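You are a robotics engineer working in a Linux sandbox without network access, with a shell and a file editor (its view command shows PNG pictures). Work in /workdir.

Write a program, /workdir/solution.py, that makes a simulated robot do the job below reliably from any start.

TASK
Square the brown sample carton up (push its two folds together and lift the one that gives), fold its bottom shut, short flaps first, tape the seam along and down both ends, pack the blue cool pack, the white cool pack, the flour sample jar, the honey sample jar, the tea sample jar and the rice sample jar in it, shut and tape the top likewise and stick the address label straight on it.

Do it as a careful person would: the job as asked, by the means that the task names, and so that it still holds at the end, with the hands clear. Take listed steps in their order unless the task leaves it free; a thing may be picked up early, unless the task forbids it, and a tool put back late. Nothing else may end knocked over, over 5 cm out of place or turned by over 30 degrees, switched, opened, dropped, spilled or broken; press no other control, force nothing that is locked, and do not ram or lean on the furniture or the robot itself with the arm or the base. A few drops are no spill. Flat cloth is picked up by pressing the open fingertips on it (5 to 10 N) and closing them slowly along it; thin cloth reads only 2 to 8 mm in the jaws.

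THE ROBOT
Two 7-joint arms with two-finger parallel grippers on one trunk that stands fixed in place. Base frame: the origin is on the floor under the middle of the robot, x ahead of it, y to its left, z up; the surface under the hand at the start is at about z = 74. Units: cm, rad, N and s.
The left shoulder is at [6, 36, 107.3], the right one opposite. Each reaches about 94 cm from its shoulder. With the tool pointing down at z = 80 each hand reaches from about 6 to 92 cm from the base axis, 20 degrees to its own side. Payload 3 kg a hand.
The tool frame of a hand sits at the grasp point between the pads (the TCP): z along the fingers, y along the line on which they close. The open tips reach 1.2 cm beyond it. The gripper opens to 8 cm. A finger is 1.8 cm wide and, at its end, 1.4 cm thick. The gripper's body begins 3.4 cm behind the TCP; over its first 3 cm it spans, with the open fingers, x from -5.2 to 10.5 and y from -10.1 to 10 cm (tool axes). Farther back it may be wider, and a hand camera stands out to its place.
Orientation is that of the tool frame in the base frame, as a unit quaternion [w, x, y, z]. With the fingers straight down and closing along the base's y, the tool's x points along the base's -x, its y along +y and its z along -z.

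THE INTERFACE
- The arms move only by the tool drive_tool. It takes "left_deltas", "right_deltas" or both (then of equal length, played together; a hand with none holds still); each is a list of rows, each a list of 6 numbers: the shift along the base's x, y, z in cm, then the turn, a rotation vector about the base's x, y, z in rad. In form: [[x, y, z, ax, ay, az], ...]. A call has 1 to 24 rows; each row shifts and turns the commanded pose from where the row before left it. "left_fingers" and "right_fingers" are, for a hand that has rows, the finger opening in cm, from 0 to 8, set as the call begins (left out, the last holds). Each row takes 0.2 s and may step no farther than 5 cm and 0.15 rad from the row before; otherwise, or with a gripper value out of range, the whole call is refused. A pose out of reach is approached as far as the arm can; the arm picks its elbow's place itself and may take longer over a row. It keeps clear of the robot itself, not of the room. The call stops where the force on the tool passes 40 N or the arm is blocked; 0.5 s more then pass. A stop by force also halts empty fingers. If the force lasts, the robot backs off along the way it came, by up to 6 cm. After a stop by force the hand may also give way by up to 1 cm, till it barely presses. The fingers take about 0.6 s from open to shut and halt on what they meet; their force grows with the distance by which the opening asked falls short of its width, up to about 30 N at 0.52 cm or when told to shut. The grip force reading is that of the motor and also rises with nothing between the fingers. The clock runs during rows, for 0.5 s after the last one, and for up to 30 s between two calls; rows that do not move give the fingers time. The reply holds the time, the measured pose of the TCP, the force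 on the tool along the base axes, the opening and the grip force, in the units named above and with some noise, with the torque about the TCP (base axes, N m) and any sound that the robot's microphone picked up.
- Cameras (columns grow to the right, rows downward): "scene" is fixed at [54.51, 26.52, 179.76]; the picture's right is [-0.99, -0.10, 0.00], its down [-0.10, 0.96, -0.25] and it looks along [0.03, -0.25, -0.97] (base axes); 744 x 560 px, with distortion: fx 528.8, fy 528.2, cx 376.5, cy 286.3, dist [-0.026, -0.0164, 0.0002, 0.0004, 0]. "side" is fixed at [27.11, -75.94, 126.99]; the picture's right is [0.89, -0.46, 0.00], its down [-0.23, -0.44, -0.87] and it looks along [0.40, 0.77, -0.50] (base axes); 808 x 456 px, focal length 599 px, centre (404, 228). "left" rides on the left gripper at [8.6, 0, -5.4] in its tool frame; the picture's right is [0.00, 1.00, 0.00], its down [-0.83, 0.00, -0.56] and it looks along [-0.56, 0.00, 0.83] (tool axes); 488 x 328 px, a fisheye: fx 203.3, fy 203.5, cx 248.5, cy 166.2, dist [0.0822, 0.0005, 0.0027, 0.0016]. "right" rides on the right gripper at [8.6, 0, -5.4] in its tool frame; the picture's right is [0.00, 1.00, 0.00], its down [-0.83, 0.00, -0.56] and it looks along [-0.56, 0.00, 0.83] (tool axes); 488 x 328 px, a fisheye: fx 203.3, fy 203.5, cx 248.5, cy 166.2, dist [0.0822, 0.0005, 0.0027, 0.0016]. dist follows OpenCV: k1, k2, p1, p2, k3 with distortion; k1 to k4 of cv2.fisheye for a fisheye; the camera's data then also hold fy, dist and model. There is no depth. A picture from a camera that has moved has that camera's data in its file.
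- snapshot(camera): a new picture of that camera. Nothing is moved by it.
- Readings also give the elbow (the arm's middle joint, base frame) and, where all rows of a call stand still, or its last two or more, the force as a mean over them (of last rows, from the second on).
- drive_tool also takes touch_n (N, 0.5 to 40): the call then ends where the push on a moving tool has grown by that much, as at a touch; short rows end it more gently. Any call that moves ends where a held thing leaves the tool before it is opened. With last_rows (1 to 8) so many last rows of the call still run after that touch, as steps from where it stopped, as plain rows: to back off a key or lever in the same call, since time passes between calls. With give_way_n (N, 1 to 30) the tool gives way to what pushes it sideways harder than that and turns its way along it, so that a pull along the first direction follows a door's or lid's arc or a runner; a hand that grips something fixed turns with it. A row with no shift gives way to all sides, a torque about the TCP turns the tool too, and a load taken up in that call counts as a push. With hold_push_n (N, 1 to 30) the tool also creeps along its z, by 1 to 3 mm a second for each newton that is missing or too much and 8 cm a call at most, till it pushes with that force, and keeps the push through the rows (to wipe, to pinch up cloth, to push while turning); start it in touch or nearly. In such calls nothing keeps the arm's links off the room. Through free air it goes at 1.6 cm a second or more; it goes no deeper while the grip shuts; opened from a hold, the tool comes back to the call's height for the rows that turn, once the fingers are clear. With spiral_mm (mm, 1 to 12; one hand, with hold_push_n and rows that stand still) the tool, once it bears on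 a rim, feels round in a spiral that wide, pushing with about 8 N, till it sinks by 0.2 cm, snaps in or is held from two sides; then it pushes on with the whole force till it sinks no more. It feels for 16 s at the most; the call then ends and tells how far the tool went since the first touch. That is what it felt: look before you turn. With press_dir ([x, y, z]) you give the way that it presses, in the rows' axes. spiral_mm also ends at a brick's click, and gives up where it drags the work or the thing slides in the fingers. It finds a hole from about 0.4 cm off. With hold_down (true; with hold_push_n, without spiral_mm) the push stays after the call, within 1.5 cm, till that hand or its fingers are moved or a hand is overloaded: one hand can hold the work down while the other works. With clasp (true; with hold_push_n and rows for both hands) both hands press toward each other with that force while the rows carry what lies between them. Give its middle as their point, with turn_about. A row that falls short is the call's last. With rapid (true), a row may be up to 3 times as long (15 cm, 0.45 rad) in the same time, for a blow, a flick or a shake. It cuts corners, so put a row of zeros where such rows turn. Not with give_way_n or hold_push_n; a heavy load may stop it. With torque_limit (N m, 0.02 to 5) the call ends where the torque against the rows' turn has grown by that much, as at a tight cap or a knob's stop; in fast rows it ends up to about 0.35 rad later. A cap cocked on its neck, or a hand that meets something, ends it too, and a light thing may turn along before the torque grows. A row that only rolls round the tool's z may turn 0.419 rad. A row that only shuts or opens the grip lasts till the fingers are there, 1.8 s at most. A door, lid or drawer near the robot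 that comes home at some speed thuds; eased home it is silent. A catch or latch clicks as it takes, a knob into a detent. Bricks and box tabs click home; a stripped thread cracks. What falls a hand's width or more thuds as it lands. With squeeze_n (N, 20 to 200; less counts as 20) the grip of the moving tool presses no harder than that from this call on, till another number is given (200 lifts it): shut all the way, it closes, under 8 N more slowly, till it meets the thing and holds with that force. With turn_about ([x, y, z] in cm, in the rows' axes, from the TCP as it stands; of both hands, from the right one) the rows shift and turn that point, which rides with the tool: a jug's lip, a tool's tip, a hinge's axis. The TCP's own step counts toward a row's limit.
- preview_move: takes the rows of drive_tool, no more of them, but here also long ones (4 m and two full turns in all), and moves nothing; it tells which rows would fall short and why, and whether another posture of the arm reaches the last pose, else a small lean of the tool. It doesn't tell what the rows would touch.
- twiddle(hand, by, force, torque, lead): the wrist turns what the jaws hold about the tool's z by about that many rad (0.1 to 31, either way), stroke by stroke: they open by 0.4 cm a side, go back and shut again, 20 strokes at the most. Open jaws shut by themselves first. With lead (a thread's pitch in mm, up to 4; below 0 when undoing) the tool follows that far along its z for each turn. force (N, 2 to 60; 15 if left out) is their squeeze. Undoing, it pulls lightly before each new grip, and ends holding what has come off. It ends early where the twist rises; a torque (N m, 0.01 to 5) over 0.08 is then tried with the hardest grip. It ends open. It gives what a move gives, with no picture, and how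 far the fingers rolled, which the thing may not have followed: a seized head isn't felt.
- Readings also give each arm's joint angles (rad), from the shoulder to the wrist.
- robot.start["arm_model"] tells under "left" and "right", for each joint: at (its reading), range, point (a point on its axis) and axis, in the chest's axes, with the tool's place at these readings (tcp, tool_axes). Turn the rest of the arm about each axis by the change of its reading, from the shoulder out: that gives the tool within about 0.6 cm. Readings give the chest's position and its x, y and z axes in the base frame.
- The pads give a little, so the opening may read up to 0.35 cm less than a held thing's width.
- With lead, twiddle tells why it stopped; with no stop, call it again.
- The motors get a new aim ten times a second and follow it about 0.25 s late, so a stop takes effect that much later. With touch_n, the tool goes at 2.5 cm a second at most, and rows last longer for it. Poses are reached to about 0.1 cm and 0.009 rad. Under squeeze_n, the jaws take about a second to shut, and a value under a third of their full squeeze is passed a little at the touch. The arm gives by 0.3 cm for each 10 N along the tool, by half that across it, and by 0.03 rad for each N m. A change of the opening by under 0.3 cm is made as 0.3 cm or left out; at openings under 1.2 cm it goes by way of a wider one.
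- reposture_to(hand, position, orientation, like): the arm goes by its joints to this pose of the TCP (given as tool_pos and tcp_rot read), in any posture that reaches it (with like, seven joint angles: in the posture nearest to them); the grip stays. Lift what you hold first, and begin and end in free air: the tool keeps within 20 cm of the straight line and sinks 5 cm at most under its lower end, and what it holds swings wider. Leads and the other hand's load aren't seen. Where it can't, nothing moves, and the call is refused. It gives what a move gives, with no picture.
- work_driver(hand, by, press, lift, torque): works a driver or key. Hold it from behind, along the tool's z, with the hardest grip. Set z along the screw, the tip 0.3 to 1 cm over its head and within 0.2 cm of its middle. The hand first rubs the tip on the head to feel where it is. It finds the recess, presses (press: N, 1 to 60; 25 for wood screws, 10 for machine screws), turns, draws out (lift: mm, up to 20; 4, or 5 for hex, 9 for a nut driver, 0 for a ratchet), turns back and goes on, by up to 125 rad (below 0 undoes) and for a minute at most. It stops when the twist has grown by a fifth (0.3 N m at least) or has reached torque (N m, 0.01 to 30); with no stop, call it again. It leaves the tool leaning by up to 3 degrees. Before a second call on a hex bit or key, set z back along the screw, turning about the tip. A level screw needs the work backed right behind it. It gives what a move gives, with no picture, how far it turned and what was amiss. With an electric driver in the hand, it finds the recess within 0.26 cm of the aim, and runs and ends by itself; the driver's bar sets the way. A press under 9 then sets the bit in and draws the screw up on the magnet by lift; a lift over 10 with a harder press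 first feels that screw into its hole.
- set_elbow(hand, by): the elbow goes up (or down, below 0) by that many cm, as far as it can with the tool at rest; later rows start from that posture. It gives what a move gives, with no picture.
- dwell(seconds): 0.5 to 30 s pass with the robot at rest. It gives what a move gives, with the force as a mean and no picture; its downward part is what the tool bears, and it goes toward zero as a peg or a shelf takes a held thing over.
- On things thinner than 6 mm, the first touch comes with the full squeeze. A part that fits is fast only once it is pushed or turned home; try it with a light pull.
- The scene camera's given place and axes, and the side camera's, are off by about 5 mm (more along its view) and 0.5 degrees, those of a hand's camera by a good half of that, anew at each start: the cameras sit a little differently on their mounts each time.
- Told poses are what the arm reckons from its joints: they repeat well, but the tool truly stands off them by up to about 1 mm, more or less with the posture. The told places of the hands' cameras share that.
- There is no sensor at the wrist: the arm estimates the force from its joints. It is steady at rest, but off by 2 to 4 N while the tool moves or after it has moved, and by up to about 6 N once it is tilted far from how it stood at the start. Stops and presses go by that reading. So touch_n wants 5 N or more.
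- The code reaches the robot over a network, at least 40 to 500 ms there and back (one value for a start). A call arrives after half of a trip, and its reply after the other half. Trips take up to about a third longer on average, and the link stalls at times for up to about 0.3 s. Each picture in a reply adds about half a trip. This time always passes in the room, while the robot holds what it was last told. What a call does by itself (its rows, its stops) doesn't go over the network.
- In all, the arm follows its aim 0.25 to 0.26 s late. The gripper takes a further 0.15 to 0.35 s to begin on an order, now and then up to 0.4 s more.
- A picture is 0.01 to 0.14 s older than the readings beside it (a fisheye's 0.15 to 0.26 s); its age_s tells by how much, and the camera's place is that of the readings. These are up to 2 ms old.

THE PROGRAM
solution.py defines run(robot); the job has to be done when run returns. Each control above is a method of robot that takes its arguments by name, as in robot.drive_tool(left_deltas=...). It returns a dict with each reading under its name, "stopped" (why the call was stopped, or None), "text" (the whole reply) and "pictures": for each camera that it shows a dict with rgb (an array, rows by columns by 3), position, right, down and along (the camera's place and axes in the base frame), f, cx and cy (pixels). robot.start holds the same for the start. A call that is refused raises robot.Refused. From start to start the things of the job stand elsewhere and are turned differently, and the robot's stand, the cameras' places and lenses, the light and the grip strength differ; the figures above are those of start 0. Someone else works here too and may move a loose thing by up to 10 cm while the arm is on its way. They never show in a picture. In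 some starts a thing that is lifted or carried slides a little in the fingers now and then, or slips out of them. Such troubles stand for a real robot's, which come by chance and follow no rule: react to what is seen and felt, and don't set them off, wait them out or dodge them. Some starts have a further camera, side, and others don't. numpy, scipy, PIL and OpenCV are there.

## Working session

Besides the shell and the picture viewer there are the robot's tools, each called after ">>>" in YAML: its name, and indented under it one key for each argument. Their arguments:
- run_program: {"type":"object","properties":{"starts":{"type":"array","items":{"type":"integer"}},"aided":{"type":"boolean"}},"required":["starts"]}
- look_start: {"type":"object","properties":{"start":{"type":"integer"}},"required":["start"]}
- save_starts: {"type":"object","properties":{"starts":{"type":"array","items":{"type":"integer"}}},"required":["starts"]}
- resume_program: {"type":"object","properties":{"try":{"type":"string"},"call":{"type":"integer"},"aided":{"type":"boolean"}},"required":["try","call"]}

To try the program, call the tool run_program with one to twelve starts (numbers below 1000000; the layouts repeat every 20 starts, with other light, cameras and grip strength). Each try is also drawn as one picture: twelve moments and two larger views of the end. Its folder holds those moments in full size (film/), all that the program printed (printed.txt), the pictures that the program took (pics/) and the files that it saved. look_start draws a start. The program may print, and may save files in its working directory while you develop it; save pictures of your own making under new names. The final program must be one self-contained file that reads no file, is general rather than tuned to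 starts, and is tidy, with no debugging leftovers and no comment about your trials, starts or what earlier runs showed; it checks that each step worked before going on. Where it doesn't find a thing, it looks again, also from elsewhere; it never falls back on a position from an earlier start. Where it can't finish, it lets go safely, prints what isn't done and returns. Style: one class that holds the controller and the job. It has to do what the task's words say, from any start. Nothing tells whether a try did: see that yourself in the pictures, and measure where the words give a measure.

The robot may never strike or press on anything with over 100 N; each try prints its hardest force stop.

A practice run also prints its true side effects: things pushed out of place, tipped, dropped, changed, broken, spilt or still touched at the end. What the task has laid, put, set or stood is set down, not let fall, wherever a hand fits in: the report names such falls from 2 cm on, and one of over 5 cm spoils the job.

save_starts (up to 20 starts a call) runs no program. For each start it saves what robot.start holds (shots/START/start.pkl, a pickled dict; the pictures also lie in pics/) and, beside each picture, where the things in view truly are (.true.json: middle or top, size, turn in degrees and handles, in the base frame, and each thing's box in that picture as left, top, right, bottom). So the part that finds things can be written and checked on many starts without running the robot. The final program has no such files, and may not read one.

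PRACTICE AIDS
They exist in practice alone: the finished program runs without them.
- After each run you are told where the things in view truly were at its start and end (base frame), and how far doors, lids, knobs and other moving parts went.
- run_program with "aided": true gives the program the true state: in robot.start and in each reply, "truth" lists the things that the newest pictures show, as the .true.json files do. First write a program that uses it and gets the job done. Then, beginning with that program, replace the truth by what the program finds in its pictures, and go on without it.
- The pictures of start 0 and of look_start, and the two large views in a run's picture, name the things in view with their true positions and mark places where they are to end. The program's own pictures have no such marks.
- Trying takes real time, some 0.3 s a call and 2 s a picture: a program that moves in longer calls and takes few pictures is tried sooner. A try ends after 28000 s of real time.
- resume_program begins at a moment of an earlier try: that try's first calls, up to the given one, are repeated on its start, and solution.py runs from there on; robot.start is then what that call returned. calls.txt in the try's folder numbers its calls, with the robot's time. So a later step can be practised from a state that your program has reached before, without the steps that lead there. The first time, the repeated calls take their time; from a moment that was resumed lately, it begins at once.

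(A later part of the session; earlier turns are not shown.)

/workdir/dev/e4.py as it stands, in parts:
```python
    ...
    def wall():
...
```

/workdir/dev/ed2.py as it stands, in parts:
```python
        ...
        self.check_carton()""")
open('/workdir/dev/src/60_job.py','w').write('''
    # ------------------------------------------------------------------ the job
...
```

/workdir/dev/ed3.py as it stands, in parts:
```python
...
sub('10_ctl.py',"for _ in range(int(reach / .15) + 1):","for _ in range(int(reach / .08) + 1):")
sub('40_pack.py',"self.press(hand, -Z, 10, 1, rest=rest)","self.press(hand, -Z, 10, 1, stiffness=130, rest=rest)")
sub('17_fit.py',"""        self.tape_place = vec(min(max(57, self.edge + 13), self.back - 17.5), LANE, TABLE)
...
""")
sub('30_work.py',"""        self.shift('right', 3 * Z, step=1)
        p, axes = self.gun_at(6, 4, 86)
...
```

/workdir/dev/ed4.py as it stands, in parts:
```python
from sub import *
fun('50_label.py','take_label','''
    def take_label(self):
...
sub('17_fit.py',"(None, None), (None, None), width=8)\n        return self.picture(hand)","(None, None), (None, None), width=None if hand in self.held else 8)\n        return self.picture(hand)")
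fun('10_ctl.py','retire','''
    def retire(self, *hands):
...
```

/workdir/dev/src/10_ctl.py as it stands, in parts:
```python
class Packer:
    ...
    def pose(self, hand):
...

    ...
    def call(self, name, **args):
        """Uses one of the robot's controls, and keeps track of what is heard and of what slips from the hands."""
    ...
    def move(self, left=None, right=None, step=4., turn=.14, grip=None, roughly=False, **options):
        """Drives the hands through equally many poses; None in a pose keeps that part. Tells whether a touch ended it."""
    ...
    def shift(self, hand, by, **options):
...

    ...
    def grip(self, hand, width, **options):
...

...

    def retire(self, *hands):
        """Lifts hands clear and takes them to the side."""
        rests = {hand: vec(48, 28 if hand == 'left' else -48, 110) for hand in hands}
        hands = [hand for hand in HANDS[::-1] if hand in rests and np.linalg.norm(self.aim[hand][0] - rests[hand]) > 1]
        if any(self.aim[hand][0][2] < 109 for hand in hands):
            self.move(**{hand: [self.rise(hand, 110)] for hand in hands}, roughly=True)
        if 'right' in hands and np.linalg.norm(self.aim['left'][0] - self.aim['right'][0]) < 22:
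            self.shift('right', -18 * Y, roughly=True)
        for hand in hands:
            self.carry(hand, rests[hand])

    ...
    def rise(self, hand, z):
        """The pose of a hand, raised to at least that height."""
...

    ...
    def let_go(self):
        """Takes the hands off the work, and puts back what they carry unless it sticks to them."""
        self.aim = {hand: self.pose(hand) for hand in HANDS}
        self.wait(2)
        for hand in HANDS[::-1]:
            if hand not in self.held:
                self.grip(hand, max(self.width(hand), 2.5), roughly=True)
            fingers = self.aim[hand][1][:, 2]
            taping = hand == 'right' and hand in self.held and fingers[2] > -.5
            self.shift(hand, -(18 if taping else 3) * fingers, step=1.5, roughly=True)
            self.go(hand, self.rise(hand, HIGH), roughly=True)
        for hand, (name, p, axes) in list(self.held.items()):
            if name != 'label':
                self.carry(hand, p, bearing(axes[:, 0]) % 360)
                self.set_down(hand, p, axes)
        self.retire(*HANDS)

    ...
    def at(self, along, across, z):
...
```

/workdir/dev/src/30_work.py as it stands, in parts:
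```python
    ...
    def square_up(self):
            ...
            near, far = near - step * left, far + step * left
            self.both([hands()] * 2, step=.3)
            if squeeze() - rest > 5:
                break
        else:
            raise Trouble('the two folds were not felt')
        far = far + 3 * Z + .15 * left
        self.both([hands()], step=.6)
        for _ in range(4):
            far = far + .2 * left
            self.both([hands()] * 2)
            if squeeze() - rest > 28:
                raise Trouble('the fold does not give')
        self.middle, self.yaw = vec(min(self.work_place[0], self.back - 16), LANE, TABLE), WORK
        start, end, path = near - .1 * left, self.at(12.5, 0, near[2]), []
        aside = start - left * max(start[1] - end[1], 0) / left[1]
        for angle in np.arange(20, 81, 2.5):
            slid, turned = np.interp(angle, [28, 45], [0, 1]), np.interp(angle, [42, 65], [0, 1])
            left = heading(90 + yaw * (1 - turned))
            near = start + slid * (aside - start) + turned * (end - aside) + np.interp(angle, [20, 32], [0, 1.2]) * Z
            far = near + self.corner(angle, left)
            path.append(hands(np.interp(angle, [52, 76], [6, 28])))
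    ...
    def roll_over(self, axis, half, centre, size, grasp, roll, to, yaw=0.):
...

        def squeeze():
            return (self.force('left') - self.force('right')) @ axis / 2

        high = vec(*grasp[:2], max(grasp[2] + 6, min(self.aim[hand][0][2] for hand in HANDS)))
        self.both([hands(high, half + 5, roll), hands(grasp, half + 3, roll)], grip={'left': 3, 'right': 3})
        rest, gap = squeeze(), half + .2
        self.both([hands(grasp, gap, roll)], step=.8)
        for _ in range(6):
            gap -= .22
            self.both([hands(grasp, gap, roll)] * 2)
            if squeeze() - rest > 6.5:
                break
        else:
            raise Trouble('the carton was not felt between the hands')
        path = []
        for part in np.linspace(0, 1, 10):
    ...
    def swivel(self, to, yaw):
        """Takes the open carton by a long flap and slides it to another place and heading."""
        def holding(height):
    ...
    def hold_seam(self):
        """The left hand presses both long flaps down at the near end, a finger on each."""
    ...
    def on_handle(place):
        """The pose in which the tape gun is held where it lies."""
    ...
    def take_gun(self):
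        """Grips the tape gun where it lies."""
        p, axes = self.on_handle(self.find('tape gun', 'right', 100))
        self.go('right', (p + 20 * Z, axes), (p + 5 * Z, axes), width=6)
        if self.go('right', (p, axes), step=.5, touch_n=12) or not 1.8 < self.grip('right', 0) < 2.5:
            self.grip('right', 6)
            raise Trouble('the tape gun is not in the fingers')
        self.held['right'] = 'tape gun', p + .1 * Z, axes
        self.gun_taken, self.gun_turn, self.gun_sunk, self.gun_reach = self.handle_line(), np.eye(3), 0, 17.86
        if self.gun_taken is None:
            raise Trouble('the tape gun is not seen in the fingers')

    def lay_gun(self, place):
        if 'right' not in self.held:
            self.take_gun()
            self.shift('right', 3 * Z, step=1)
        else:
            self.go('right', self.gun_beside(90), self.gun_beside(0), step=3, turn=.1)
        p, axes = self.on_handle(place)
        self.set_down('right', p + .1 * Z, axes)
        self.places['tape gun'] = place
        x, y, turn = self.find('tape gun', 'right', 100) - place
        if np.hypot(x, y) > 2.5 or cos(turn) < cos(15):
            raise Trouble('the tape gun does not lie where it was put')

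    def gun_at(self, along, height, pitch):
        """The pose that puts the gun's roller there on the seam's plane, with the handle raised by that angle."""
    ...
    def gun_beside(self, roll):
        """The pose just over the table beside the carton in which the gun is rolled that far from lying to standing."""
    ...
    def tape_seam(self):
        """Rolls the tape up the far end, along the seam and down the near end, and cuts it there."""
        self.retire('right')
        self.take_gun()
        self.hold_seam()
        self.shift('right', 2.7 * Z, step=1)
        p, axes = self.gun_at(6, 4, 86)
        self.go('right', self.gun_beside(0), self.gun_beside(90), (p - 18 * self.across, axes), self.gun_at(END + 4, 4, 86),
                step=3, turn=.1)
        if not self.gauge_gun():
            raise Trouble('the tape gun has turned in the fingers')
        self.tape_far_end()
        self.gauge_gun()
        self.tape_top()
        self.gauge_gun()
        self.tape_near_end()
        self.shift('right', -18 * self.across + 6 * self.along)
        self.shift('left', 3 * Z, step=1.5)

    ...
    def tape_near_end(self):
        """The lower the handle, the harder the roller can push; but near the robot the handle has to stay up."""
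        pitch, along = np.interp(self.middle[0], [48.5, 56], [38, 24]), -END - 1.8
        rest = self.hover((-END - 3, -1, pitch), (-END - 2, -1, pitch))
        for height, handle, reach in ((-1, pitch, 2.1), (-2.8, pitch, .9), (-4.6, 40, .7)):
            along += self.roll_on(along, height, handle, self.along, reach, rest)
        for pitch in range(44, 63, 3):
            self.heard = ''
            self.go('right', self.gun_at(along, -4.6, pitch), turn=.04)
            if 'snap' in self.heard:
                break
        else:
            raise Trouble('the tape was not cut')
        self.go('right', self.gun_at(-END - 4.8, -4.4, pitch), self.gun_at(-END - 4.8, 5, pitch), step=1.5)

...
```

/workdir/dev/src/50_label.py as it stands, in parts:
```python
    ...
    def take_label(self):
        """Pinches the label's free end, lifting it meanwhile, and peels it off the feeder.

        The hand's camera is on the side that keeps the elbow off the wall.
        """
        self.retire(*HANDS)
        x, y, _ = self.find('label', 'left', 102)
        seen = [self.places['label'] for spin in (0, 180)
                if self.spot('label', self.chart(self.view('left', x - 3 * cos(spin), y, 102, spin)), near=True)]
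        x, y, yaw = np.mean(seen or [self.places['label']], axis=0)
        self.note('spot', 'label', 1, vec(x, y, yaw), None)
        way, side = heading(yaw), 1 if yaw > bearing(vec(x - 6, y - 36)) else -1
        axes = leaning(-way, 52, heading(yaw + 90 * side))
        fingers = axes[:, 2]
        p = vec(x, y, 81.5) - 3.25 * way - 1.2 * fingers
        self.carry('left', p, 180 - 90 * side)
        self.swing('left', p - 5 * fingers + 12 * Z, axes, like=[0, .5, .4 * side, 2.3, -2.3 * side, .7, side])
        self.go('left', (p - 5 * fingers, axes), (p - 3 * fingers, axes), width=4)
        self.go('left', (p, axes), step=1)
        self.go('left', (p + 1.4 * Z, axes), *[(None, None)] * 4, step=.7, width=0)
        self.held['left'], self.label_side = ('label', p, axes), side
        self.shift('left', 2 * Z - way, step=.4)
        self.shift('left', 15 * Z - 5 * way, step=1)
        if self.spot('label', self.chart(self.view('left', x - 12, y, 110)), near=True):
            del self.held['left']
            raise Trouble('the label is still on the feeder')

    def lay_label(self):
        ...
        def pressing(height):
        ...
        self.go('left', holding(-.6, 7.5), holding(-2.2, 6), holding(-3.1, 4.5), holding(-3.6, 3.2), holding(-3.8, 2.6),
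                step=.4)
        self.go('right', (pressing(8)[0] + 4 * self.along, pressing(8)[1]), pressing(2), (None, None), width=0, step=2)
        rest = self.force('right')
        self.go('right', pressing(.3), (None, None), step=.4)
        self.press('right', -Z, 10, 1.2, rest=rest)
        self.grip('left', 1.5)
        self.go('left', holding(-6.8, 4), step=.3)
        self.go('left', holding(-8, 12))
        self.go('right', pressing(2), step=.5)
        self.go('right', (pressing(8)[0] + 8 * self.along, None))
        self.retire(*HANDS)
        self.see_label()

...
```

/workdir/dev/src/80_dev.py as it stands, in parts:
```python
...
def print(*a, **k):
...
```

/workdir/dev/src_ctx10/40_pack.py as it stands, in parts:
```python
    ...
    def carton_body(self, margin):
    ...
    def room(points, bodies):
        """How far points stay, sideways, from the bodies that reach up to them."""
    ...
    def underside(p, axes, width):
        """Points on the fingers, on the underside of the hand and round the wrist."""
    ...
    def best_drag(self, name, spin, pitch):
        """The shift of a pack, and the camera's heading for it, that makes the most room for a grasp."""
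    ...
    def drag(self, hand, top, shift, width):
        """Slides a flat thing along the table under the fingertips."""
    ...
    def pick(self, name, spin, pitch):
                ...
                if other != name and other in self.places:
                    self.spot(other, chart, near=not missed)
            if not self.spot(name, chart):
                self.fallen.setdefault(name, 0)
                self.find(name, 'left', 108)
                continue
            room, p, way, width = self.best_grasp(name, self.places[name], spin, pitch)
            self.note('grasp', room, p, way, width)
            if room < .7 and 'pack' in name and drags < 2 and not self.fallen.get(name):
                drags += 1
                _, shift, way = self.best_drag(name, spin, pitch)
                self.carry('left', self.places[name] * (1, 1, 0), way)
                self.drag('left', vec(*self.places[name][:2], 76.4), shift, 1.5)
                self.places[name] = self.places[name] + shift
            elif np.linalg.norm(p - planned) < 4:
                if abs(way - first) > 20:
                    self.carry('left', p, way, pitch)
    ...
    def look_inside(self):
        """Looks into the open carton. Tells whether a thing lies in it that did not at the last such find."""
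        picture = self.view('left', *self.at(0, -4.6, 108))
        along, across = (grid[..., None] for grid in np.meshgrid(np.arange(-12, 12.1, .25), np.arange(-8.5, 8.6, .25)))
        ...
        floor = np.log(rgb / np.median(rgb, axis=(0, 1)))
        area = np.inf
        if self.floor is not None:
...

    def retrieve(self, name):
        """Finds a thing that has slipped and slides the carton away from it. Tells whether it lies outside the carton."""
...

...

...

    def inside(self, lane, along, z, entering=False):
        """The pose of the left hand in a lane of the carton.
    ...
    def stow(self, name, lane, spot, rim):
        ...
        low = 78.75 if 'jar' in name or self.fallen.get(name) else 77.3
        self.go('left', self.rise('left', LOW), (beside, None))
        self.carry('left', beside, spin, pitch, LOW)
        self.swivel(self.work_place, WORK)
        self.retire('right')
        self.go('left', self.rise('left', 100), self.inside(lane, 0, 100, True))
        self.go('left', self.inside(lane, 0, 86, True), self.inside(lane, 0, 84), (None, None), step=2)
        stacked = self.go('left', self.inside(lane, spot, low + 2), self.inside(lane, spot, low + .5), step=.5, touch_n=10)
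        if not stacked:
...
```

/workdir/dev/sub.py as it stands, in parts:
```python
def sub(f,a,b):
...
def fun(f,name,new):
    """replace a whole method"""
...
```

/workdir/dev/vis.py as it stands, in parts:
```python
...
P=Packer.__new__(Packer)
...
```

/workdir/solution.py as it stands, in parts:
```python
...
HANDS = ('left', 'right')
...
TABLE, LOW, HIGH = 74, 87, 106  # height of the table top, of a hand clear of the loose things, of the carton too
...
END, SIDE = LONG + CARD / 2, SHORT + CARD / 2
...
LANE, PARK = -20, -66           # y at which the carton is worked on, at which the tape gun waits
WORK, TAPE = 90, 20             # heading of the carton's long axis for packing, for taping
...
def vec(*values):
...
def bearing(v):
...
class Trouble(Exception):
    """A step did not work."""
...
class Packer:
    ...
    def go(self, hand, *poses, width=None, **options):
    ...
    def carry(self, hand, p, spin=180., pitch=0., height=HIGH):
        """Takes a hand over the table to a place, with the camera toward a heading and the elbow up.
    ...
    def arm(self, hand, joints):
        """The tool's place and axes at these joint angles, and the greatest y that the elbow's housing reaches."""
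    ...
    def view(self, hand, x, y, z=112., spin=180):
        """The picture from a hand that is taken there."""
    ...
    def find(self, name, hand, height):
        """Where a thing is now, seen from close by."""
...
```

```bash
cd /workdir/dev; grep -B3 -A1 'gun has slipped' ../runs/065_start{105,108,115}/log.txt | sed -E 's/.*log.txt.//; s/ C\[[^ ]*//; s/ (fb|kb|lb|rb|lw|ft|kt|lt|rt)=[0-9]+//g' | cut -c1-140;  ./lq 065_start106 white 150 | head -16; ./lq 065_start117 square 130 | sed -n '1,60p' | tail -42 | head -24
```

```text
[153] 288s tape L[49.5,-23.0,94.0] F[-1,-1,16] w5.9 G[-3.7,1.8,0.0]t0
[154] 288s tape L[49.5,-23.0,94.0] F[-1,-1,17] w5.9 G[-3.8,1.8,0.0]t0
[155] 290s tape R[49.3,-66.4,79.8] F[-1,0,1] w2.2g45 G[-3.3,1.7,2.9]t0
Mishap: the tape gun has slipped
   MOVED red tape gun [ 53.1 -64.3  76.9] -> [ 54.  -48.7  76.9] yaw 13.0 tilt 0
--
[135] 279s tape L[49.5,-22.9,94.1] F[2,2,17] w5.9 G[-3.5,1.8,0.0]t0
[136] 280s tape L[49.5,-22.9,94.1] F[2,1,19] w5.9 G[-3.6,1.8,0.0]t0
[137] 281s tape R[59.9,-66.1,79.6] F[0,0,-6] w2.2g28 G[-3.6,1.7,0.1]t0
Mishap: the tape gun has slipped
   MOVED red tape gun [ 63.5 -64.2  76.9] -> [ 56.9 -54.2  76.9] yaw 10.0 tilt 0
--
[15] 32s park R[71.5,-46.7,82.0] F[0,0,0] w6.0
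[16] 35s park R[71.6,-46.7,77.0] F[1,0,0] w6.0
[17] 37s park R[71.6,-46.7,77.0] F[2,2,1] w2.2g44 G[-3.4,1.7,0.1]t0
Mishap: the tape gun has slipped
[20] 42s park L[48.0,28.0,110.0] F[0,-3,1] w8.0 R[71.6,-46.7,79.9] F[0,-1,0] w0.0g34
--
[490] 1069s tape2 L[50.7,-22.8,85.8] F[-1,1,12] w5.9 G[-3.3,1.7,0.1]t0
[491] 1070s tape2 L[50.7,-22.8,85.7] F[-2,2,14] w5.9 G[-3.3,1.7,0.1]t0
[492] 1071s tape2 L[50.7,-22.8,85.7] F[-2,3,16] w5.9 G[-3.3,1.7,0.1]t0
Mishap: the tape gun has slipped
[494] 1076s tape2 L[50.7,-22.8,86.1] F[-2,0,6] w6.0 R[60.7,-66.2,79.8] F[0,2,1] w0.0g30
== white at call 280 qL [ 0.8  0.9  0.1  0.7 -0.1  1.5  0.8] qR [-0.3 -0.4 -0.   2.4 -0.   1.1 -0.3]
281 L[34.6,30.2,106.0] F[2,-3,0] w8.0 R[48.0,-48.0,110.0] F[-1,0,0] w8.0
282 L[34.6,30.2,95.0] F[0,0,1] w8.0 !q4:2.94
   note spot flour jar 0.7 [28.9  3.  67.8] None err [-0.2  0.1  0. ] 
   note spot honey jar 0.49 [44.4  6.4 30. ] None err [-0.2  0.1  0. ] 
   note spot tea jar 0.65 [28.8 12.5 62.9] None err [-0.1  0.1  0. ] 
   note spot rice jar 0.7 [32.7 22.2 51.9] None err [0.  0.1 0. ] 
   note spot white pack 0.76 [ 35.5  29.9 -14.1] None err [ 0.1 -0.1 -1.1] 
   note grasp -0.07 [34.61 30.11 76.1 ] 165.92 6.4
284 L[34.6,30.1,106.0] F[0,-1,-1] w8.0
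285 L[35.5,29.9,106.0] F[1,-3,1] w8.0 R[48.0,-48.0,110.0] F[1,0,0] w8.0
286 L[35.4,29.9,78.4] F[0,-2,0] w1.5 !q4:2.98
287 L[35.5,29.8,77.8] F[1,-1,2] w1.5 !q4:2.97
288 L[35.5,29.9,77.8] F[1,-2,1] w1.5 !q4:2.97
289 L[35.5,29.9,77.6] F[1,-1,1] w1.5 !q4:2.96
290 L[35.4,29.9,77.6] F[1,0,4] w1.5 !q4:2.96
44 L[56.7,-0.9,75.5] F[0,5,3] w4.0 R[59.2,-38.9,76.5] F[0,-6,0] w8.0 lw=2
45 L[56.7,-0.9,75.5] F[0,6,3] w4.0 R[59.2,-38.9,79.5] F[1,-6,0] w8.0 lw=2
46 L[56.7,-0.8,75.5] F[0,8,3] w4.0 R[59.2,-38.8,79.5] F[1,-9,0] w8.0 lw=2
47 L[56.7,-0.8,75.5] F[-1,10,4] w4.0 R[59.2,-38.6,79.6] F[1,-11,0] w8.0 lw=2
48 L[56.7,-0.7,75.5] F[-1,10,4] w4.0 R[59.2,-38.4,79.6] F[1,-9,0] w8.0 lw=11
49 L[56.7,-0.7,75.5] F[-1,11,4] w4.0 R[59.2,-38.3,79.6] F[0,-12,1] w8.0 lw=13
   MOVED flour jar [51.7  7.8 76. ] -> [51.4  8.6 76. ] yaw 167.0 tilt 0
50 L[54.0,-6.0,76.4] F[-1,3,1] w4.0 R[54.0,-32.3,93.8] F[0,0,1] w8.0 lw=75 | stopped in row 24 (left hand): the force on the tool 
Mishap: stopped in row 24 (left hand): the force on the tool passed its limit at 40 N (the readings are from after the stop)
51 L[54.0,-6.0,76.4] F[-1,3,1] w4.0 R[54.0,-32.3,93.8] F[0,-1,1] w8.0 lw=75
52 R[54.0,-32.3,93.8] F[0,-1,1] w8.0 lw=75
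53 R[54.0,-32.6,96.7] F[0,0,0] w8.0 lw=65
54 R[54.0,-32.6,106.0] F[0,1,0] w8.0 lw=18
55 L[54.0,-6.0,76.5] F[-2,0,2] w4.0 lw=18
56 L[54.0,-4.7,79.2] F[0,-1,1] w4.0 lw=18
57 L[54.0,-4.7,106.1] F[-2,0,0] w4.0 lw=18
58 L[54.0,-4.8,110.1] F[-1,0,1] w4.0 R[54.0,-32.6,110.0] F[0,0,1] w8.0 lw=18
59 L[54.0,-4.8,110.1] F[-1,0,1] w4.0 R[48.0,-48.0,110.0] F[1,1,0] w8.0 lw=18
60 L[48.0,28.0,110.0] F[0,-3,0] w4.0 R[48.0,-47.9,110.0] F[0,0,0] w8.0
61 L[48.0,28.0,110.0] F[0,-1,1] w4.0 R[54.1,-22.2,112.0] F[0,1,0] w8.0 lw=18
62 R[54.2,-22.3,112.0] F[1,1,0] w8.0 lw=18
   note spot flat carton 0.31 [ 55.4 -34.   -4.5] None err [ 2.6 -3.2  0.5] 
64 L[48.0,28.0,110.0] F[0,0,1] w4.0 R[48.0,-48.0,110.0] F[1,1,0] w8.0
65 L[58.0,5.0,112.0] F[1,1,0] w4.0 R[48.0,-48.1,110.0] F[0,1,0] w8.0
```

```bash
cd /workdir/dev; ./lq 065_start106 white 150 | sed -n '17,22p'; grep -l ' elb' ../runs/06[15]*/log.txt; grep -h ' elb' ../runs/06[15]*/log.txt | grep -v survey | sed -E 's/ F\[[^ ]*//; s/ C\[.*//; s/ R\[.*//' | cut -c1-80 | head -12; ./lq 065_start103 label 150 | grep -B4 -A2 'no way' ; cat vis.py; cat > t8.py <<'EOF'
from vis import *
import glob
f=sorted(glob.glob('/workdir/runs/065_start106/283_*.pkl'))[0]; d=pickle.load(open(f,'rb'))
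P.places=d['places']; P.middle,P.yaw,P.level=d['box']; P.edge,P.wall=d['table']; P.fallen={}
print(P.places['white cool pack'], P.best_drag('white cool pack',180,-6), P.wall, d['read']['left_joint angles'])
for f in sorted(glob.glob('/workdir/runs/065_start106/3[23]*_white_left.pkl')): print(f[-20:],pickle.load(open(f,'rb'))['read']['left_joint angles'])
EOF
python3 t8.py
```

```text
291 L[35.4,29.9,77.6] F[1,-1,4] w1.5 !q4:2.96
292 L[35.4,29.9,77.6] F[0,0,8] w1.5 !q4:2.96
293 L[35.4,29.9,77.6] F[0,0,12] w1.5 !q4:2.96
   MOVED white pack [35.4 30.  75.2] -> [37.  31.2 75.2] yaw -103.0 tilt 0
294 L[37.0,31.2,77.6] F[-3,-4,11] w1.5 !q4:2.93
295 L[36.9,31.2,85.4] F[0,-2,-1] w1.5 !q4:2.99
../runs/061_start104/log.txt
../runs/061_start106/log.txt
../runs/061_start113/log.txt
../runs/061_start114/log.txt
../runs/061_start115/log.txt
../runs/061_start117/log.txt
../runs/061_start118/log.txt
../runs/065_start100/log.txt
../runs/065_start101/log.txt
../runs/065_start102/log.txt
../runs/065_start103/log.txt
../runs/065_start105/log.txt
../runs/065_start106/log.txt
../runs/065_start107/log.txt
../runs/065_start108/log.txt
../runs/065_start109/log.txt
../runs/065_start111/log.txt
../runs/065_start115/log.txt
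../runs/065_start117/log.txt
[531] 992s label L[62.8,22.2,96.6] w8.0 elb0.8
[532] 995s label L[62.8,22.1,96.6] w8.0 elb0.7
[536] 999s label L[62.8,22.1,96.6] w8.0 elb0.7
[537] 1000s label L[60.6,23.0,98.4] w8.0 elb1.1
[553] 1030s label L[62.6,22.2,96.8] w8.0 elb0.6
[554] 1032s label L[62.6,22.2,96.8] w8.0 elb0.6
[558] 1037s label L[62.6,22.2,96.8] w8.0 elb0.6
[559] 1038s label L[60.5,23.1,98.7] w8.0 elb0.9
[575] 1069s label L[63.6,23.0,96.4] w8.0 elb0.6
[576] 1072s label L[63.6,23.0,96.4] w8.0 elb0.6
[580] 1076s label L[63.6,23.0,96.4] w8.0 elb0.6
[581] 1077s label L[61.3,23.7,98.3] w8.0 elb1.4
   MOVED label [60.8 14.2 83.4] -> [54.6 14.6 96.3] yaw -94.0 tilt 49
532 L[50.4,14.8,100.6] F[1,1,0] w0.0g44
   MOVED label [54.6 14.6 96.3] -> [ 54.7  14.6 101.6] yaw -94.0 tilt 48
533 L[50.5,14.8,105.9] F[2,1,1] w0.0g43
Mishap: it found no way there; nothing moved
535 L[50.5,14.8,105.9] F[2,1,1] w0.0g44 R[48.0,-48.0,110.0] F[-1,2,0] w8.0
536 R[48.0,-48.0,110.0] F[-1,2,0] w8.0
import glob,pickle,json,numpy as np,cv2,time
exec(''.join(open(f).read() for f in sorted(glob.glob('/workdir/dev/src/*.py')) if int(f.split('/')[-1][:2])<80))
np.set_printoptions(precision=2,suppress=True,linewidth=200)
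P=Packer.__new__(Packer)
def shot(i):
    st=pickle.load(open(f'/workdir/shots/{i}/start.pkl','rb')); T={}
    for f in glob.glob(f'/workdir/shots/{i}/pics/*.true.json'):
        for t in json.load(open(f))['things']: T[t['name']]=t
    return st['pictures'],T
def show(ims,cols,name='a'):
    ims=[np.clip(i,0,255).astype(np.uint8) for i in ims]; ims=[np.dstack([i]*3) if i.ndim==2 else i for i in ims]
    while len(ims)%cols: ims.append(0*ims[0])
    cv2.imwrite(f'/workdir/v/{name}.png',np.vstack([np.hstack(ims[k:k+cols]) for k in range(0,len(ims),cols)])[...,::-1])
def pk(run):
    out=[pickle.load(open(f,'rb')) for f in sorted(glob.glob(f'/workdir/runs/{run}/[0-9]*.pkl'))]; T={}
    for d in out:
        for t in d['truth'] or []: T[t['name']]=t
    return out,T
def cim(ch,sc=.5): return cv2.resize((ch['rgb']*150*ch['seen'][...,None])[::-1,::-1].astype(np.float32),None,fx=sc,fy=sc,interpolation=cv2.INTER_AREA)
[ 35.49  29.98 -13.76] (np.float64(1.534707140967046), array([1.53, 1.29, 0.  ]), np.float64(68.45937642620522)) 56.20000000000198 [0.188, -0.567, 0.019, 2.939, 0.007, 0.873, -0.042]
6/329_white_left.pkl [0.148, -0.517, 0.005, 2.902, -0.005, 0.862, -0.087]
```

```bash
cd /workdir/dev; cat > x10.py <<'EOF'
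class Dev2(Dev):
    def run(self):
        self.base=0; self.wall=54; self.stage='x'
        def gap(): return round(54-self.arm('left',np.array(self.now['left_joint angles']))[2],1)
        for x,y in ((35.5,30),(33,38),(30,15),(43,42)):
            h=bearing(vec(x-6,y-36))
            for rel in (0,40,80,120,160,220,280):
                g=[]
                try:
                    self.carry('left',vec(x,y,106),h+rel); g.append(gap())
                    for z in (95,86,78,78,78,86,96,106):
                        self.go('left',(vec(x,y,z),None),(None,None),(None,None)); g.append(gap())
                        if g[-1]<-1: break
                except Trouble as e: g.append(str(e)[:40])
                print('RES',x,y,rel,[float(v) if not isinstance(v,str) else v for v in g],np.round(self.now['left_joint angles'],1))
def run(robot): Dev2(robot).run()
EOF
python3 - <<'EOF'
import glob,pickle
for i in range(20):
    f=glob.glob(f'/workdir/runs/06[15]_start1{i:02d}/state_park.pkl')
    if f: s=pickle.load(open(f[0],'rb')); print(i,round(s['edge']),round(s['wall'],1),round(s['back']),end=' | ')
EOF
./b notruth budget=900 x=x10.py; sed -i '$d' ../solution.py; sed -i '$d' ../solution.py; tail -2 ../solution.py
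```

```text
0 46 55.6 81 | 1 30 55.4 79 | 2 40 54.8 83 | 3 30 55.0 84 | 4 35 58.8 73 | 5 35 55.4 86 | 6 20 56.0 67 | 7 45 55.6 94 | 8 35 58.6 90 | 9 40 56.0 89 | 11 30 58.4 84 | 12 40 56.0 88 | 13 30 60.4 81 | 14 30 61.2 84 | 15 45 61.2 96 | 16 35 61.2 84 | 17 40 55.8 88 | 18 35 64.0 84 | 19 30 53.8 79 |                 print('RES',x,y,rel,[float(v) if not isinstance(v,str) else v for v in g],np.round(self.now['left_joint angles'],1))
def run(robot): Dev2(robot).run()
```

>>> run_program:
  starts: [15]
  aided: true

```text
start 15: the program ran to its end; ended at 362 s after 212 calls; force stops 0; side effects: none; picture: runs/066_start15/film.png
truly, at the start (base frame, cm): brown sample carton middle [59.0, -7.8, 74.2], turned -66.0 degrees; blue cool pack middle [56.3, 13.4, 75.2], turned 92.0 degrees; brown sample carton inside top [54.9, -9.6, 82.8], turned -66.0 degrees; white cool pack middle [76.9, 39.1, 75.2], turned 73.0 degrees; flour sample jar middle [61.5, 34.0, 76.0], turned -92.0 degrees; honey sample jar middle [52.6, 30.7, 76.0], turned -69.0 degrees; tea sample jar middle [53.1, 42.2, 76.0], turned 6.0 degrees; rice sample jar middle [61.4, 26.5, 76.0], turned -107.0 degrees; address label middle [73.7, 20.3, 81.5], turned -68.0 degrees; brown sample carton left bottom flap middle [49.4, -8.3, 74.9], turned to 0.0 degrees (shut 90.0, open 0.0); brown sample carton front bottom flap middle [50.5, -11.7, 74.2], turned to 0.0 degrees (shut 90.0, open 0.0); brown sample carton left wall middle [57.6, -4.6, 74.9], turned to 2.0 degrees (shut 90.0, open 0.0); brown sample carton left top flap middle [65.7, -0.8, 74.9], turned to 0.0 degrees (shut 90.0, open 0.0); brown sample carton front top flap middle [67.5, -3.9, 74.2], turned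 to 0.0 degrees (shut 90.0, open 0.0); brown sample carton back bottom flap middle [57.5, -27.1, 75.2], turned to 0.0 degrees (shut 90.0, open 0.0); label feeder middle [76.1, 21.3, 77.7], turned -68.0 degrees
truly, at the end (base frame, cm): brown sample carton middle [59.0, -7.8, 74.2], turned -66.0 degrees; blue cool pack middle [56.3, 13.4, 75.2], turned 92.0 degrees; brown sample carton inside top [54.9, -9.6, 82.8], turned -66.0 degrees; white cool pack middle [76.9, 39.1, 75.2], turned 73.0 degrees; flour sample jar middle [61.5, 34.0, 76.0], turned -92.0 degrees; honey sample jar middle [52.6, 30.7, 76.0], turned -69.0 degrees; tea sample jar middle [53.1, 42.2, 76.0], turned 6.0 degrees; rice sample jar middle [61.4, 26.5, 76.0], turned -107.0 degrees; address label middle [73.7, 20.3, 81.5], turned -68.0 degrees; brown sample carton left bottom flap middle [49.4, -8.3, 74.9], turned to 0.0 degrees (shut 90.0, open 0.0); brown sample carton front bottom flap middle [50.5, -11.7, 74.2], turned to 0.0 degrees (shut 90.0, open 0.0); brown sample carton left wall middle [57.6, -4.6, 74.9], turned to 2.0 degrees (shut 90.0, open 0.0); brown sample carton left top flap middle [65.7, -0.8, 74.9], turned to 0.0 degrees (shut 90.0, open 0.0); brown sample carton front top flap middle [67.5, -3.9, 74.2], turned to 0.0 degrees (shut 90.0, open 0.0); brown sample carton back bottom flap middle [57.5, -27.1, 75.2], turned to 0.0 degrees (shut 90.0, open 0.0); brown sample carton back wall middle [66.1, -23.2, 75.2], turned to 178.0 degrees (shut 90.0, open 0.0)
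truly, parts that move: brown sample carton left bottom flap turns from 90 (shut) to 0 (open) degrees: 0 at the start, 0 to 0 on the way, 0 at the end; brown sample carton front bottom flap turns from 90 (shut) to 0 (open) degrees: 0 at the start, 0 to 0 on the way, 0 at the end; brown sample carton left wall turns from 90 (shut) to 0 (open) degrees: 2 at the start, 2 to 2 on the way, 2 at the end; brown sample carton left top flap turns from 90 (shut) to 0 (open) degrees: 0 at the start, 0 to 0 on the way, 0 at the end; brown sample carton front top flap turns from 90 (shut) to 0 (open) degrees: 0 at the start, 0 to 0 on the way, 0 at the end; brown sample carton back bottom flap turns from 90 (shut) to 0 (open) degrees: 0 at the start, 0 to 0 on the way, 0 at the end; brown sample carton back wall turns from 90 (shut) to 0 (open) degrees: 178 at the start, 178 to 178 on the way, 178 at the end
```

```bash
cd /workdir/dev; grep -h RES ../runs/066*/log.txt | sed 's/RES //'
```

```text
35.5 30 0 [2.7, 3.7, 7.0, 5.6, 5.6, 5.6, 7.1, 6.9, 6.9] [-0.  -0.8  0.2  2.8  0.2  1.2 -3.3]
35.5 30 40 [3.2, 3.7, 7.5, 5.1, 5.1, 5.1, 8.3, 8.8, 9.0] [-0.1 -0.8  0.3  2.8  0.2  1.2 -2.6]
35.5 30 80 [3.6, 4.2, 7.1, 5.4, 5.4, 5.4, 7.8, 7.5, 7.5] [-0.1 -0.8  0.2  2.8  0.2  1.2 -1.9]
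35.5 30 120 [4.3, 4.7, 7.3, 5.3, 5.3, 5.3, 7.9, 7.9, 8.0] [-0.1 -0.8  0.3  2.8  0.2  1.2 -1.2]
35.5 30 160 [3.8, 4.4, 6.6, 5.9, 5.9, 5.9, 7.2, 6.7, 6.8] [-0.  -0.8  0.2  2.8  0.2  1.2 -0.5]
35.5 30 220 [4.2, 4.9, 7.3, 5.5, 5.5, 5.5, 8.4, 9.3, 9.4] [-0.1 -0.8  0.3  2.8  0.2  1.2  0.5]
35.5 30 280 [4.4, 5.2, 6.4, 5.9, 5.9, 5.9, 6.7, 6.0, 5.9] [ 0.  -0.8  0.2  2.8  0.1  1.2  1.6]
33 38 0 [6.2, 22.7, 'a pose is out of reach'] [-0.7 -0.9  0.8  3.   0.7  1.  -3.6]
33 38 40 [6.0, 'stopped in row 4 (left hand): the arm wa'] [ 0.4 -0.9 -0.6  3.  -0.6  1.  -2. ]
33 38 80 ['stopped in row 2 (left hand): the arm wa'] [ 0.4 -0.9 -0.5  3.  -0.5  1.  -2.1]
33 38 120 [5.5, 'stopped in row 4 (left hand): the arm wa'] [ 0.4 -0.9 -0.6  3.  -0.6  1.  -0.7]
33 38 160 ['stopped in row 2 (left hand): the arm wa'] [ 0.4 -0.9 -0.6  3.  -0.5  1.  -0.7]
33 38 220 ['stopped in row 2 (left hand): the arm wa'] [ 0.4 -0.9 -0.5  3.  -0.5  1.  -0.7]
33 38 280 [6.9, 22.3, 27.9, 27.5, 27.5, 27.5, 28.1, 30.9, 31.9] [-0.9 -1.2  0.7  2.8  0.7  1.5  1.1]
30 15 0 [4.0, 6.8, 11.0, 11.6, 11.6, 11.6, 11.6, 7.1, 4.7] [ 0.3 -0.8  0.4  2.8  0.3  1.2 -3.4]
30 15 40 [3.1, 6.1, 10.6, 12.0, 12.0, 12.0, 11.2, 6.2, 3.9] [ 0.3 -0.8  0.4  2.8  0.3  1.2 -2.7]
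30 15 80 [4.3, 6.7, 11.2, 11.3, 11.3, 11.3, 11.9, 7.3, 5.3] [ 0.2 -0.8  0.4  2.7  0.3  1.2 -2. ]
30 15 120 [3.4, 6.2, 10.7, 11.9, 11.9, 11.9, 11.3, 6.5, 4.1] [ 0.3 -0.8  0.4  2.8  0.3  1.2 -1.3]
30 15 160 [3.6, 6.5, 11.0, 11.7, 11.7, 11.7, 11.5, 6.9, 4.5] [ 0.3 -0.8  0.4  2.8  0.3  1.2 -0.6]
30 15 220 [3.9, 6.8, 11.1, 11.4, 11.4, 11.4, 11.6, 7.1, 4.9] [ 0.3 -0.8  0.4  2.7  0.3  1.2  0.4]
30 15 280 [4.2, 7.1, 11.4, 13.2, 13.2, 13.2, 10.2, 4.7, 2.0] [ 0.4 -0.8  0.3  2.8  0.2  1.1  1.5]
43 42 0 [5.6, 4.5, 3.4, 2.5, 2.5, 2.5, 3.4, 4.8, 5.3] [-0.1 -0.5 -0.   2.6 -0.   1.  -3.1]
43 42 40 [5.5, 4.5, 3.4, 2.5, 2.5, 2.5, 3.4, 4.4, 5.3] [-0.1 -0.5 -0.   2.6 -0.   1.1 -2.4]
43 42 80 [6.2, 4.9, 3.5, 2.1, 2.1, 2.1, 3.5, 4.9, 6.1] [-0.2 -0.5  0.   2.6  0.   1.  -1.8]
43 42 120 [5.8, 4.7, 3.5, 2.3, 2.3, 2.3, 3.5, 4.7, 5.3] [-0.1 -0.5 -0.   2.6 -0.   1.  -1. ]
43 42 160 [5.9, 4.9, 3.5, 2.1, 2.1, 2.1, 3.5, 4.9, 5.7] [-0.1 -0.5 -0.   2.6 -0.   1.  -0.3]
43 42 220 [6.1, 5.1, 3.5, 2.0, 2.0, 2.0, 3.5, 5.2, 6.1] [-0.2 -0.5  0.   2.6  0.   1.   0.7]
43 42 280 [6.4, 5.3, 3.6, 1.8, 1.8, 1.8, 3.6, 5.5, 6.6] [-0.2 -0.5  0.   2.6  0.   1.   1.7]
```

```bash
cd /workdir/dev; cat > ed5.py <<'EOF'
from sub import *
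fun('10_ctl.py','retire','''
    def retire(self, *hands):
        """Lifts hands clear and takes them to the side."""
        rests = {hand: vec(48, 28 if hand == 'left' else -48, 110) for hand in hands}
        hands = [hand for hand in HANDS[::-1] if hand in rests and np.linalg.norm(self.aim[hand][0] - rests[hand]) > 1]
        if any(self.aim[hand][0][2] < 109 for hand in hands):
            self.move(**{hand: [self.rise(hand, 110)] for hand in hands}, roughly=True)
        for hand in hands:
            self.carry(hand, rests[hand])
''')
fun('10_ctl.py','swing','''
    def posture(self, hand, p, axes, like):
        """Joint angles for a pose that are like the given ones, but keep the elbow off the wall.

        Close to its shoulder the arm swings its elbow further out to whichever side it is on.
        """
        def misfit(joints):
            tcp, tool, outmost = self.arm(hand, joints)
            return np.r_[tcp - p, 30 * Rotation.from_matrix(tool @ axes.T).as_rotvec(), .2 * (joints - like),
                         max(outmost - bound, 0)]

        bound = np.interp(np.hypot(p[0] - 6, p[1] - 36), [32, 37], [38, self.wall - 4])
        low, high = np.array(self.arms[hand]['range']).T + [[.06], [-.06]]
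        return optimize.least_squares(misfit, np.clip(like, low, high), bounds=(low, high), max_nfev=40).x

    def swing(self, hand, p, axes, like, splits=1):
        """Takes a hand to a pose by the arm's joints; in two legs, if the robot finds no way there in one."""
        joints = self.posture(hand, p, axes, like)
        try:
            reply = self.call('reposture_to', hand=hand, position=p.tolist(), like=joints.tolist(),
                              orientation=np.roll(Rotation.from_matrix(axes).as_quat(), 1).tolist())
        except Trouble as trouble:
            if not splits or 'no way' not in str(trouble):
                raise
            halfway = (joints + self.now[hand + '_joint angles']) / 2
            self.swing(hand, (self.aim[hand][0] + p) / 2, self.arm(hand, halfway)[1], halfway, splits - 1)
            return self.swing(hand, p, axes, joints, splits - 1)
        self.aim[hand] = self.pose(hand)
        if reply['stopped']:
            raise Trouble(reply['stopped'])
''')
sub('10_ctl.py','''step=1.5, roughly=True)
            self.go(hand, self.rise(hand, HIGH), roughly=True)
''','''step=1.5, roughly=True)
        if self.aim['left'][0][1] < self.aim['right'][0][1]:  # the arms are crossed
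            self.go('left', self.rise('left', self.level + 12), roughly=True)
            self.shift('left', 22 * Y, roughly=True)
        for hand in HANDS[::-1]:
            self.go(hand, self.rise(hand, HIGH), roughly=True)
''')
sub('30_work.py',"self.back - 16), LANE, TABLE), WORK","self.back - 16), LANE - 6, TABLE), WORK")
sub('30_work.py','''        p, axes = self.on_handle(self.find('tape gun', 'right', 100))
''','''        place = self.find('tape gun', 'right', 100)
        if self.middle is not None and self.room(self.underside(*self.on_handle(place), 6), [self.carton_body(0)]) < 1.5:
            self.carry('right', place * (1, 1, 0), self.yaw + 270)
            self.drag('right', vec(*place[:2], 79.8), -12 * self.across, 1.5)
            place = self.find('tape gun', 'right', 100)
        p, axes = self.on_handle(place)
''')
sub('30_work.py','''        """Grips the tape gun where it lies."""''','''        """Lifts the tape gun from where it lies; if that is close to the carton, it is slid away first."""''')
sub('30_work.py','''            raise Trouble('the tape gun is not seen in the fingers')
''','''            raise Trouble('the tape gun is not seen in the fingers')
        self.shift('right', 2.9 * Z, step=1)
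''')
sub('30_work.py',"""            self.take_gun()
            self.shift('right', 3 * Z, step=1)
""","""            self.take_gun()
""")
sub('30_work.py',"""        self.hold_seam()
        self.shift('right', 2.7 * Z, step=1)
        p, axes = self.gun_at(6, 4, 86)
        self.go('right', self.gun_beside(0), self.gun_beside(90), (p - 18 * self.across, axes), self.gun_at(END + 4, 4, 86),
                step=3, turn=.1)
""","""        self.go('right', self.gun_beside(0), self.gun_beside(90), step=2, turn=.1)
        self.hold_seam()
        p, axes = self.gun_at(6, 4, 86)
        self.go('right', (p - 18 * self.across, axes), self.gun_at(END + 4, 4, 86), step=3, turn=.1)
""")
sub('30_work.py',"self.gun_at(-END - 4.8, -4.4, pitch), self.gun_at(-END - 4.8, 5, pitch), step=1.5)","self.gun_at(-END - 4, -4.4, pitch), self.gun_at(-END - 4.4, 5, 70), step=1.5, turn=.08)")
sub('40_pack.py',"self.view('left', *self.at(0, -4.6, 108))","self.view('left', *self.at(0, 4.6, 108), spin=0)")
sub('40_pack.py',"""        self.go('left', self.rise('left', LOW), (beside, None))
        self.carry('left', beside, spin, pitch, LOW)
""","""        p, axes = self.rise('left', LOW)
        corner = vec(p[0], max(p[1], beside[1]), LOW)
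        if min(self.room(self.underside(q, axes, 5), [self.carton_body(0)]) for q in np.linspace(p, corner, 12)) > 0:
            self.go('left', (p, None), (corner, None), (beside, None))
        self.carry('left', beside, spin, pitch, LOW if np.linalg.norm(self.aim['left'][0] - beside) < 1 else HIGH)
""")
sub('40_pack.py',"""        self.go('left', self.inside(lane, 0, 86, True), self.inside(lane, 0, 84), (None, None), step=2)
""","""        self.go('left', (None, None), (None, None))
        if self.go('left', self.inside(lane, 0, 86, True), self.inside(lane, 0, 84), (None, None), step=1, touch_n=14):
            raise Trouble('the hand does not fit into the carton')
""")
sub('40_pack.py',"""            if room < .7 and 'pack' in name""","""            if room < .7 and self.make_way(name):
                continue
            if room < .7 and 'pack' in name""")
fun('40_pack.py','retrieve','''
    def make_way(self, name):
        """Slides the carton to the right if a thing lies close to its left. Tells whether it did."""
        x, y, _ = self.places[name]
        if self.room(vec((x, y, TABLE)), [self.carton_body(0)]) > 12 or not y > self.middle[1] > LANE - 8:
            return False
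        self.swivel(self.work_place - 16 * Y, WORK)
        self.retire('right')
        return True

    def retrieve(self, name):
        """Finds a thing that has slipped. Tells whether it lies outside the carton."""
        if self.look_inside():
            return False
        self.make_way(name)
        self.find(name, 'left', 108)
        self.make_way(name)
        return True
''')
sub('50_label.py',"""        self.go('left', (p, axes), step=1)
        self.go('left', (p + 1.4 * Z, axes), *[(None, None)] * 4, step=.7, width=0)
""","""        self.go('left', (p, axes), (p + 1.4 * Z, axes), step=.7)
        self.grip('left', 0)
""")
sub('50_label.py',"self.view('left', x - 12, y, 110))","self.view('left', x - 12, y, 110, 180 - 90 * side))")
sub('50_label.py',"Pinches the label's free end, lifting it meanwhile, and peels it off the feeder.","Lifts the label's free end on a finger, pinches it and peels it off the feeder.")
sub('50_label.py',"""        self.go('left', holding(-8, 12))
        self.go('right', pressing(2), step=.5)
        self.go('right', (pressing(8)[0] + 8 * self.along, None))
""","""        self.go('left', holding(-8, 12), (holding(-8, 14)[0] + 26 * self.across, None))
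        self.go('right', pressing(2), step=.5)
""")
sub('60_job.py',"for _ in range(4):","for _ in range(6):")
EOF
python3 ed5.py && ./b notruth budget=900 x=x10.py && sed -i '$d' ../solution.py && sed -i '$d' ../solution.py && sed -i 's/for rel in (0,40,80,120,160,220,280)/for rel in (20,90,160,260)/; s/(30,15),(43,42))/(30,15),(38,40),(41,42),(31,30))/' ../solution.py && tail -1 ../solution.py
```

```text
def run(robot): Dev2(robot).run()
```

>>> run_program:
  starts: [15]

```text
start 15: the program ran to its end; ended at 367 s after 196 calls; force stops 0; side effects: none; picture: runs/067_start15/film.png
truly, at the start (base frame, cm): brown sample carton middle [59.0, -7.8, 74.2], turned -66.0 degrees; blue cool pack middle [56.3, 13.4, 75.2], turned 92.0 degrees; brown sample carton inside top [54.9, -9.6, 82.8], turned -66.0 degrees; white cool pack middle [76.9, 39.1, 75.2], turned 73.0 degrees; flour sample jar middle [61.5, 34.0, 76.0], turned -92.0 degrees; honey sample jar middle [52.6, 30.7, 76.0], turned -69.0 degrees; tea sample jar middle [53.1, 42.2, 76.0], turned 6.0 degrees; rice sample jar middle [61.4, 26.5, 76.0], turned -107.0 degrees; address label middle [73.7, 20.3, 81.5], turned -68.0 degrees; brown sample carton left bottom flap middle [49.4, -8.3, 74.9], turned to 0.0 degrees (shut 90.0, open 0.0); brown sample carton front bottom flap middle [50.5, -11.7, 74.2], turned to 0.0 degrees (shut 90.0, open 0.0); brown sample carton left wall middle [57.6, -4.6, 74.9], turned to 2.0 degrees (shut 90.0, open 0.0); brown sample carton left top flap middle [65.7, -0.8, 74.9], turned to 0.0 degrees (shut 90.0, open 0.0); brown sample carton front top flap middle [67.5, -3.9, 74.2], turned to 0.0 degrees (shut 90.0, open 0.0); brown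 sample carton back bottom flap middle [57.5, -27.1, 75.2], turned to 0.0 degrees (shut 90.0, open 0.0); label feeder middle [76.1, 21.3, 77.7], turned -68.0 degrees
truly, at the end (base frame, cm): brown sample carton middle [59.0, -7.8, 74.2], turned -66.0 degrees; blue cool pack middle [56.3, 13.4, 75.2], turned 92.0 degrees; brown sample carton inside top [54.9, -9.6, 82.8], turned -66.0 degrees; white cool pack middle [76.9, 39.1, 75.2], turned 73.0 degrees; flour sample jar middle [61.5, 34.0, 76.0], turned -92.0 degrees; honey sample jar middle [52.6, 30.7, 76.0], turned -69.0 degrees; tea sample jar middle [53.1, 42.2, 76.0], turned 6.0 degrees; rice sample jar middle [61.4, 26.5, 76.0], turned -107.0 degrees; address label middle [73.7, 20.3, 81.5], turned -68.0 degrees; brown sample carton left bottom flap middle [49.4, -8.3, 74.9], turned to 0.0 degrees (shut 90.0, open 0.0); brown sample carton front bottom flap middle [50.5, -11.7, 74.2], turned to 0.0 degrees (shut 90.0, open 0.0); brown sample carton left wall middle [57.6, -4.6, 74.9], turned to 2.0 degrees (shut 90.0, open 0.0); brown sample carton left top flap middle [65.7, -0.8, 74.9], turned to 0.0 degrees (shut 90.0, open 0.0); brown sample carton front top flap middle [67.5, -3.9, 74.2], turned to 0.0 degrees (shut 90.0, open 0.0); brown sample carton back bottom flap middle [57.5, -27.1, 75.2], turned to 0.0 degrees (shut 90.0, open 0.0); brown sample carton back wall middle [66.1, -23.2, 75.2], turned to 178.0 degrees (shut 90.0, open 0.0)
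truly, parts that move: brown sample carton left bottom flap turns from 90 (shut) to 0 (open) degrees: 0 at the start, 0 to 0 on the way, 0 at the end; brown sample carton front bottom flap turns from 90 (shut) to 0 (open) degrees: 0 at the start, 0 to 0 on the way, 0 at the end; brown sample carton left wall turns from 90 (shut) to 0 (open) degrees: 2 at the start, 2 to 2 on the way, 2 at the end; brown sample carton left top flap turns from 90 (shut) to 0 (open) degrees: 0 at the start, 0 to 0 on the way, 0 at the end; brown sample carton front top flap turns from 90 (shut) to 0 (open) degrees: 0 at the start, 0 to 0 on the way, 0 at the end; brown sample carton back bottom flap turns from 90 (shut) to 0 (open) degrees: 0 at the start, 0 to 0 on the way, 0 at the end; brown sample carton back wall turns from 90 (shut) to 0 (open) degrees: 178 at the start, 178 to 178 on the way, 178 at the end
```

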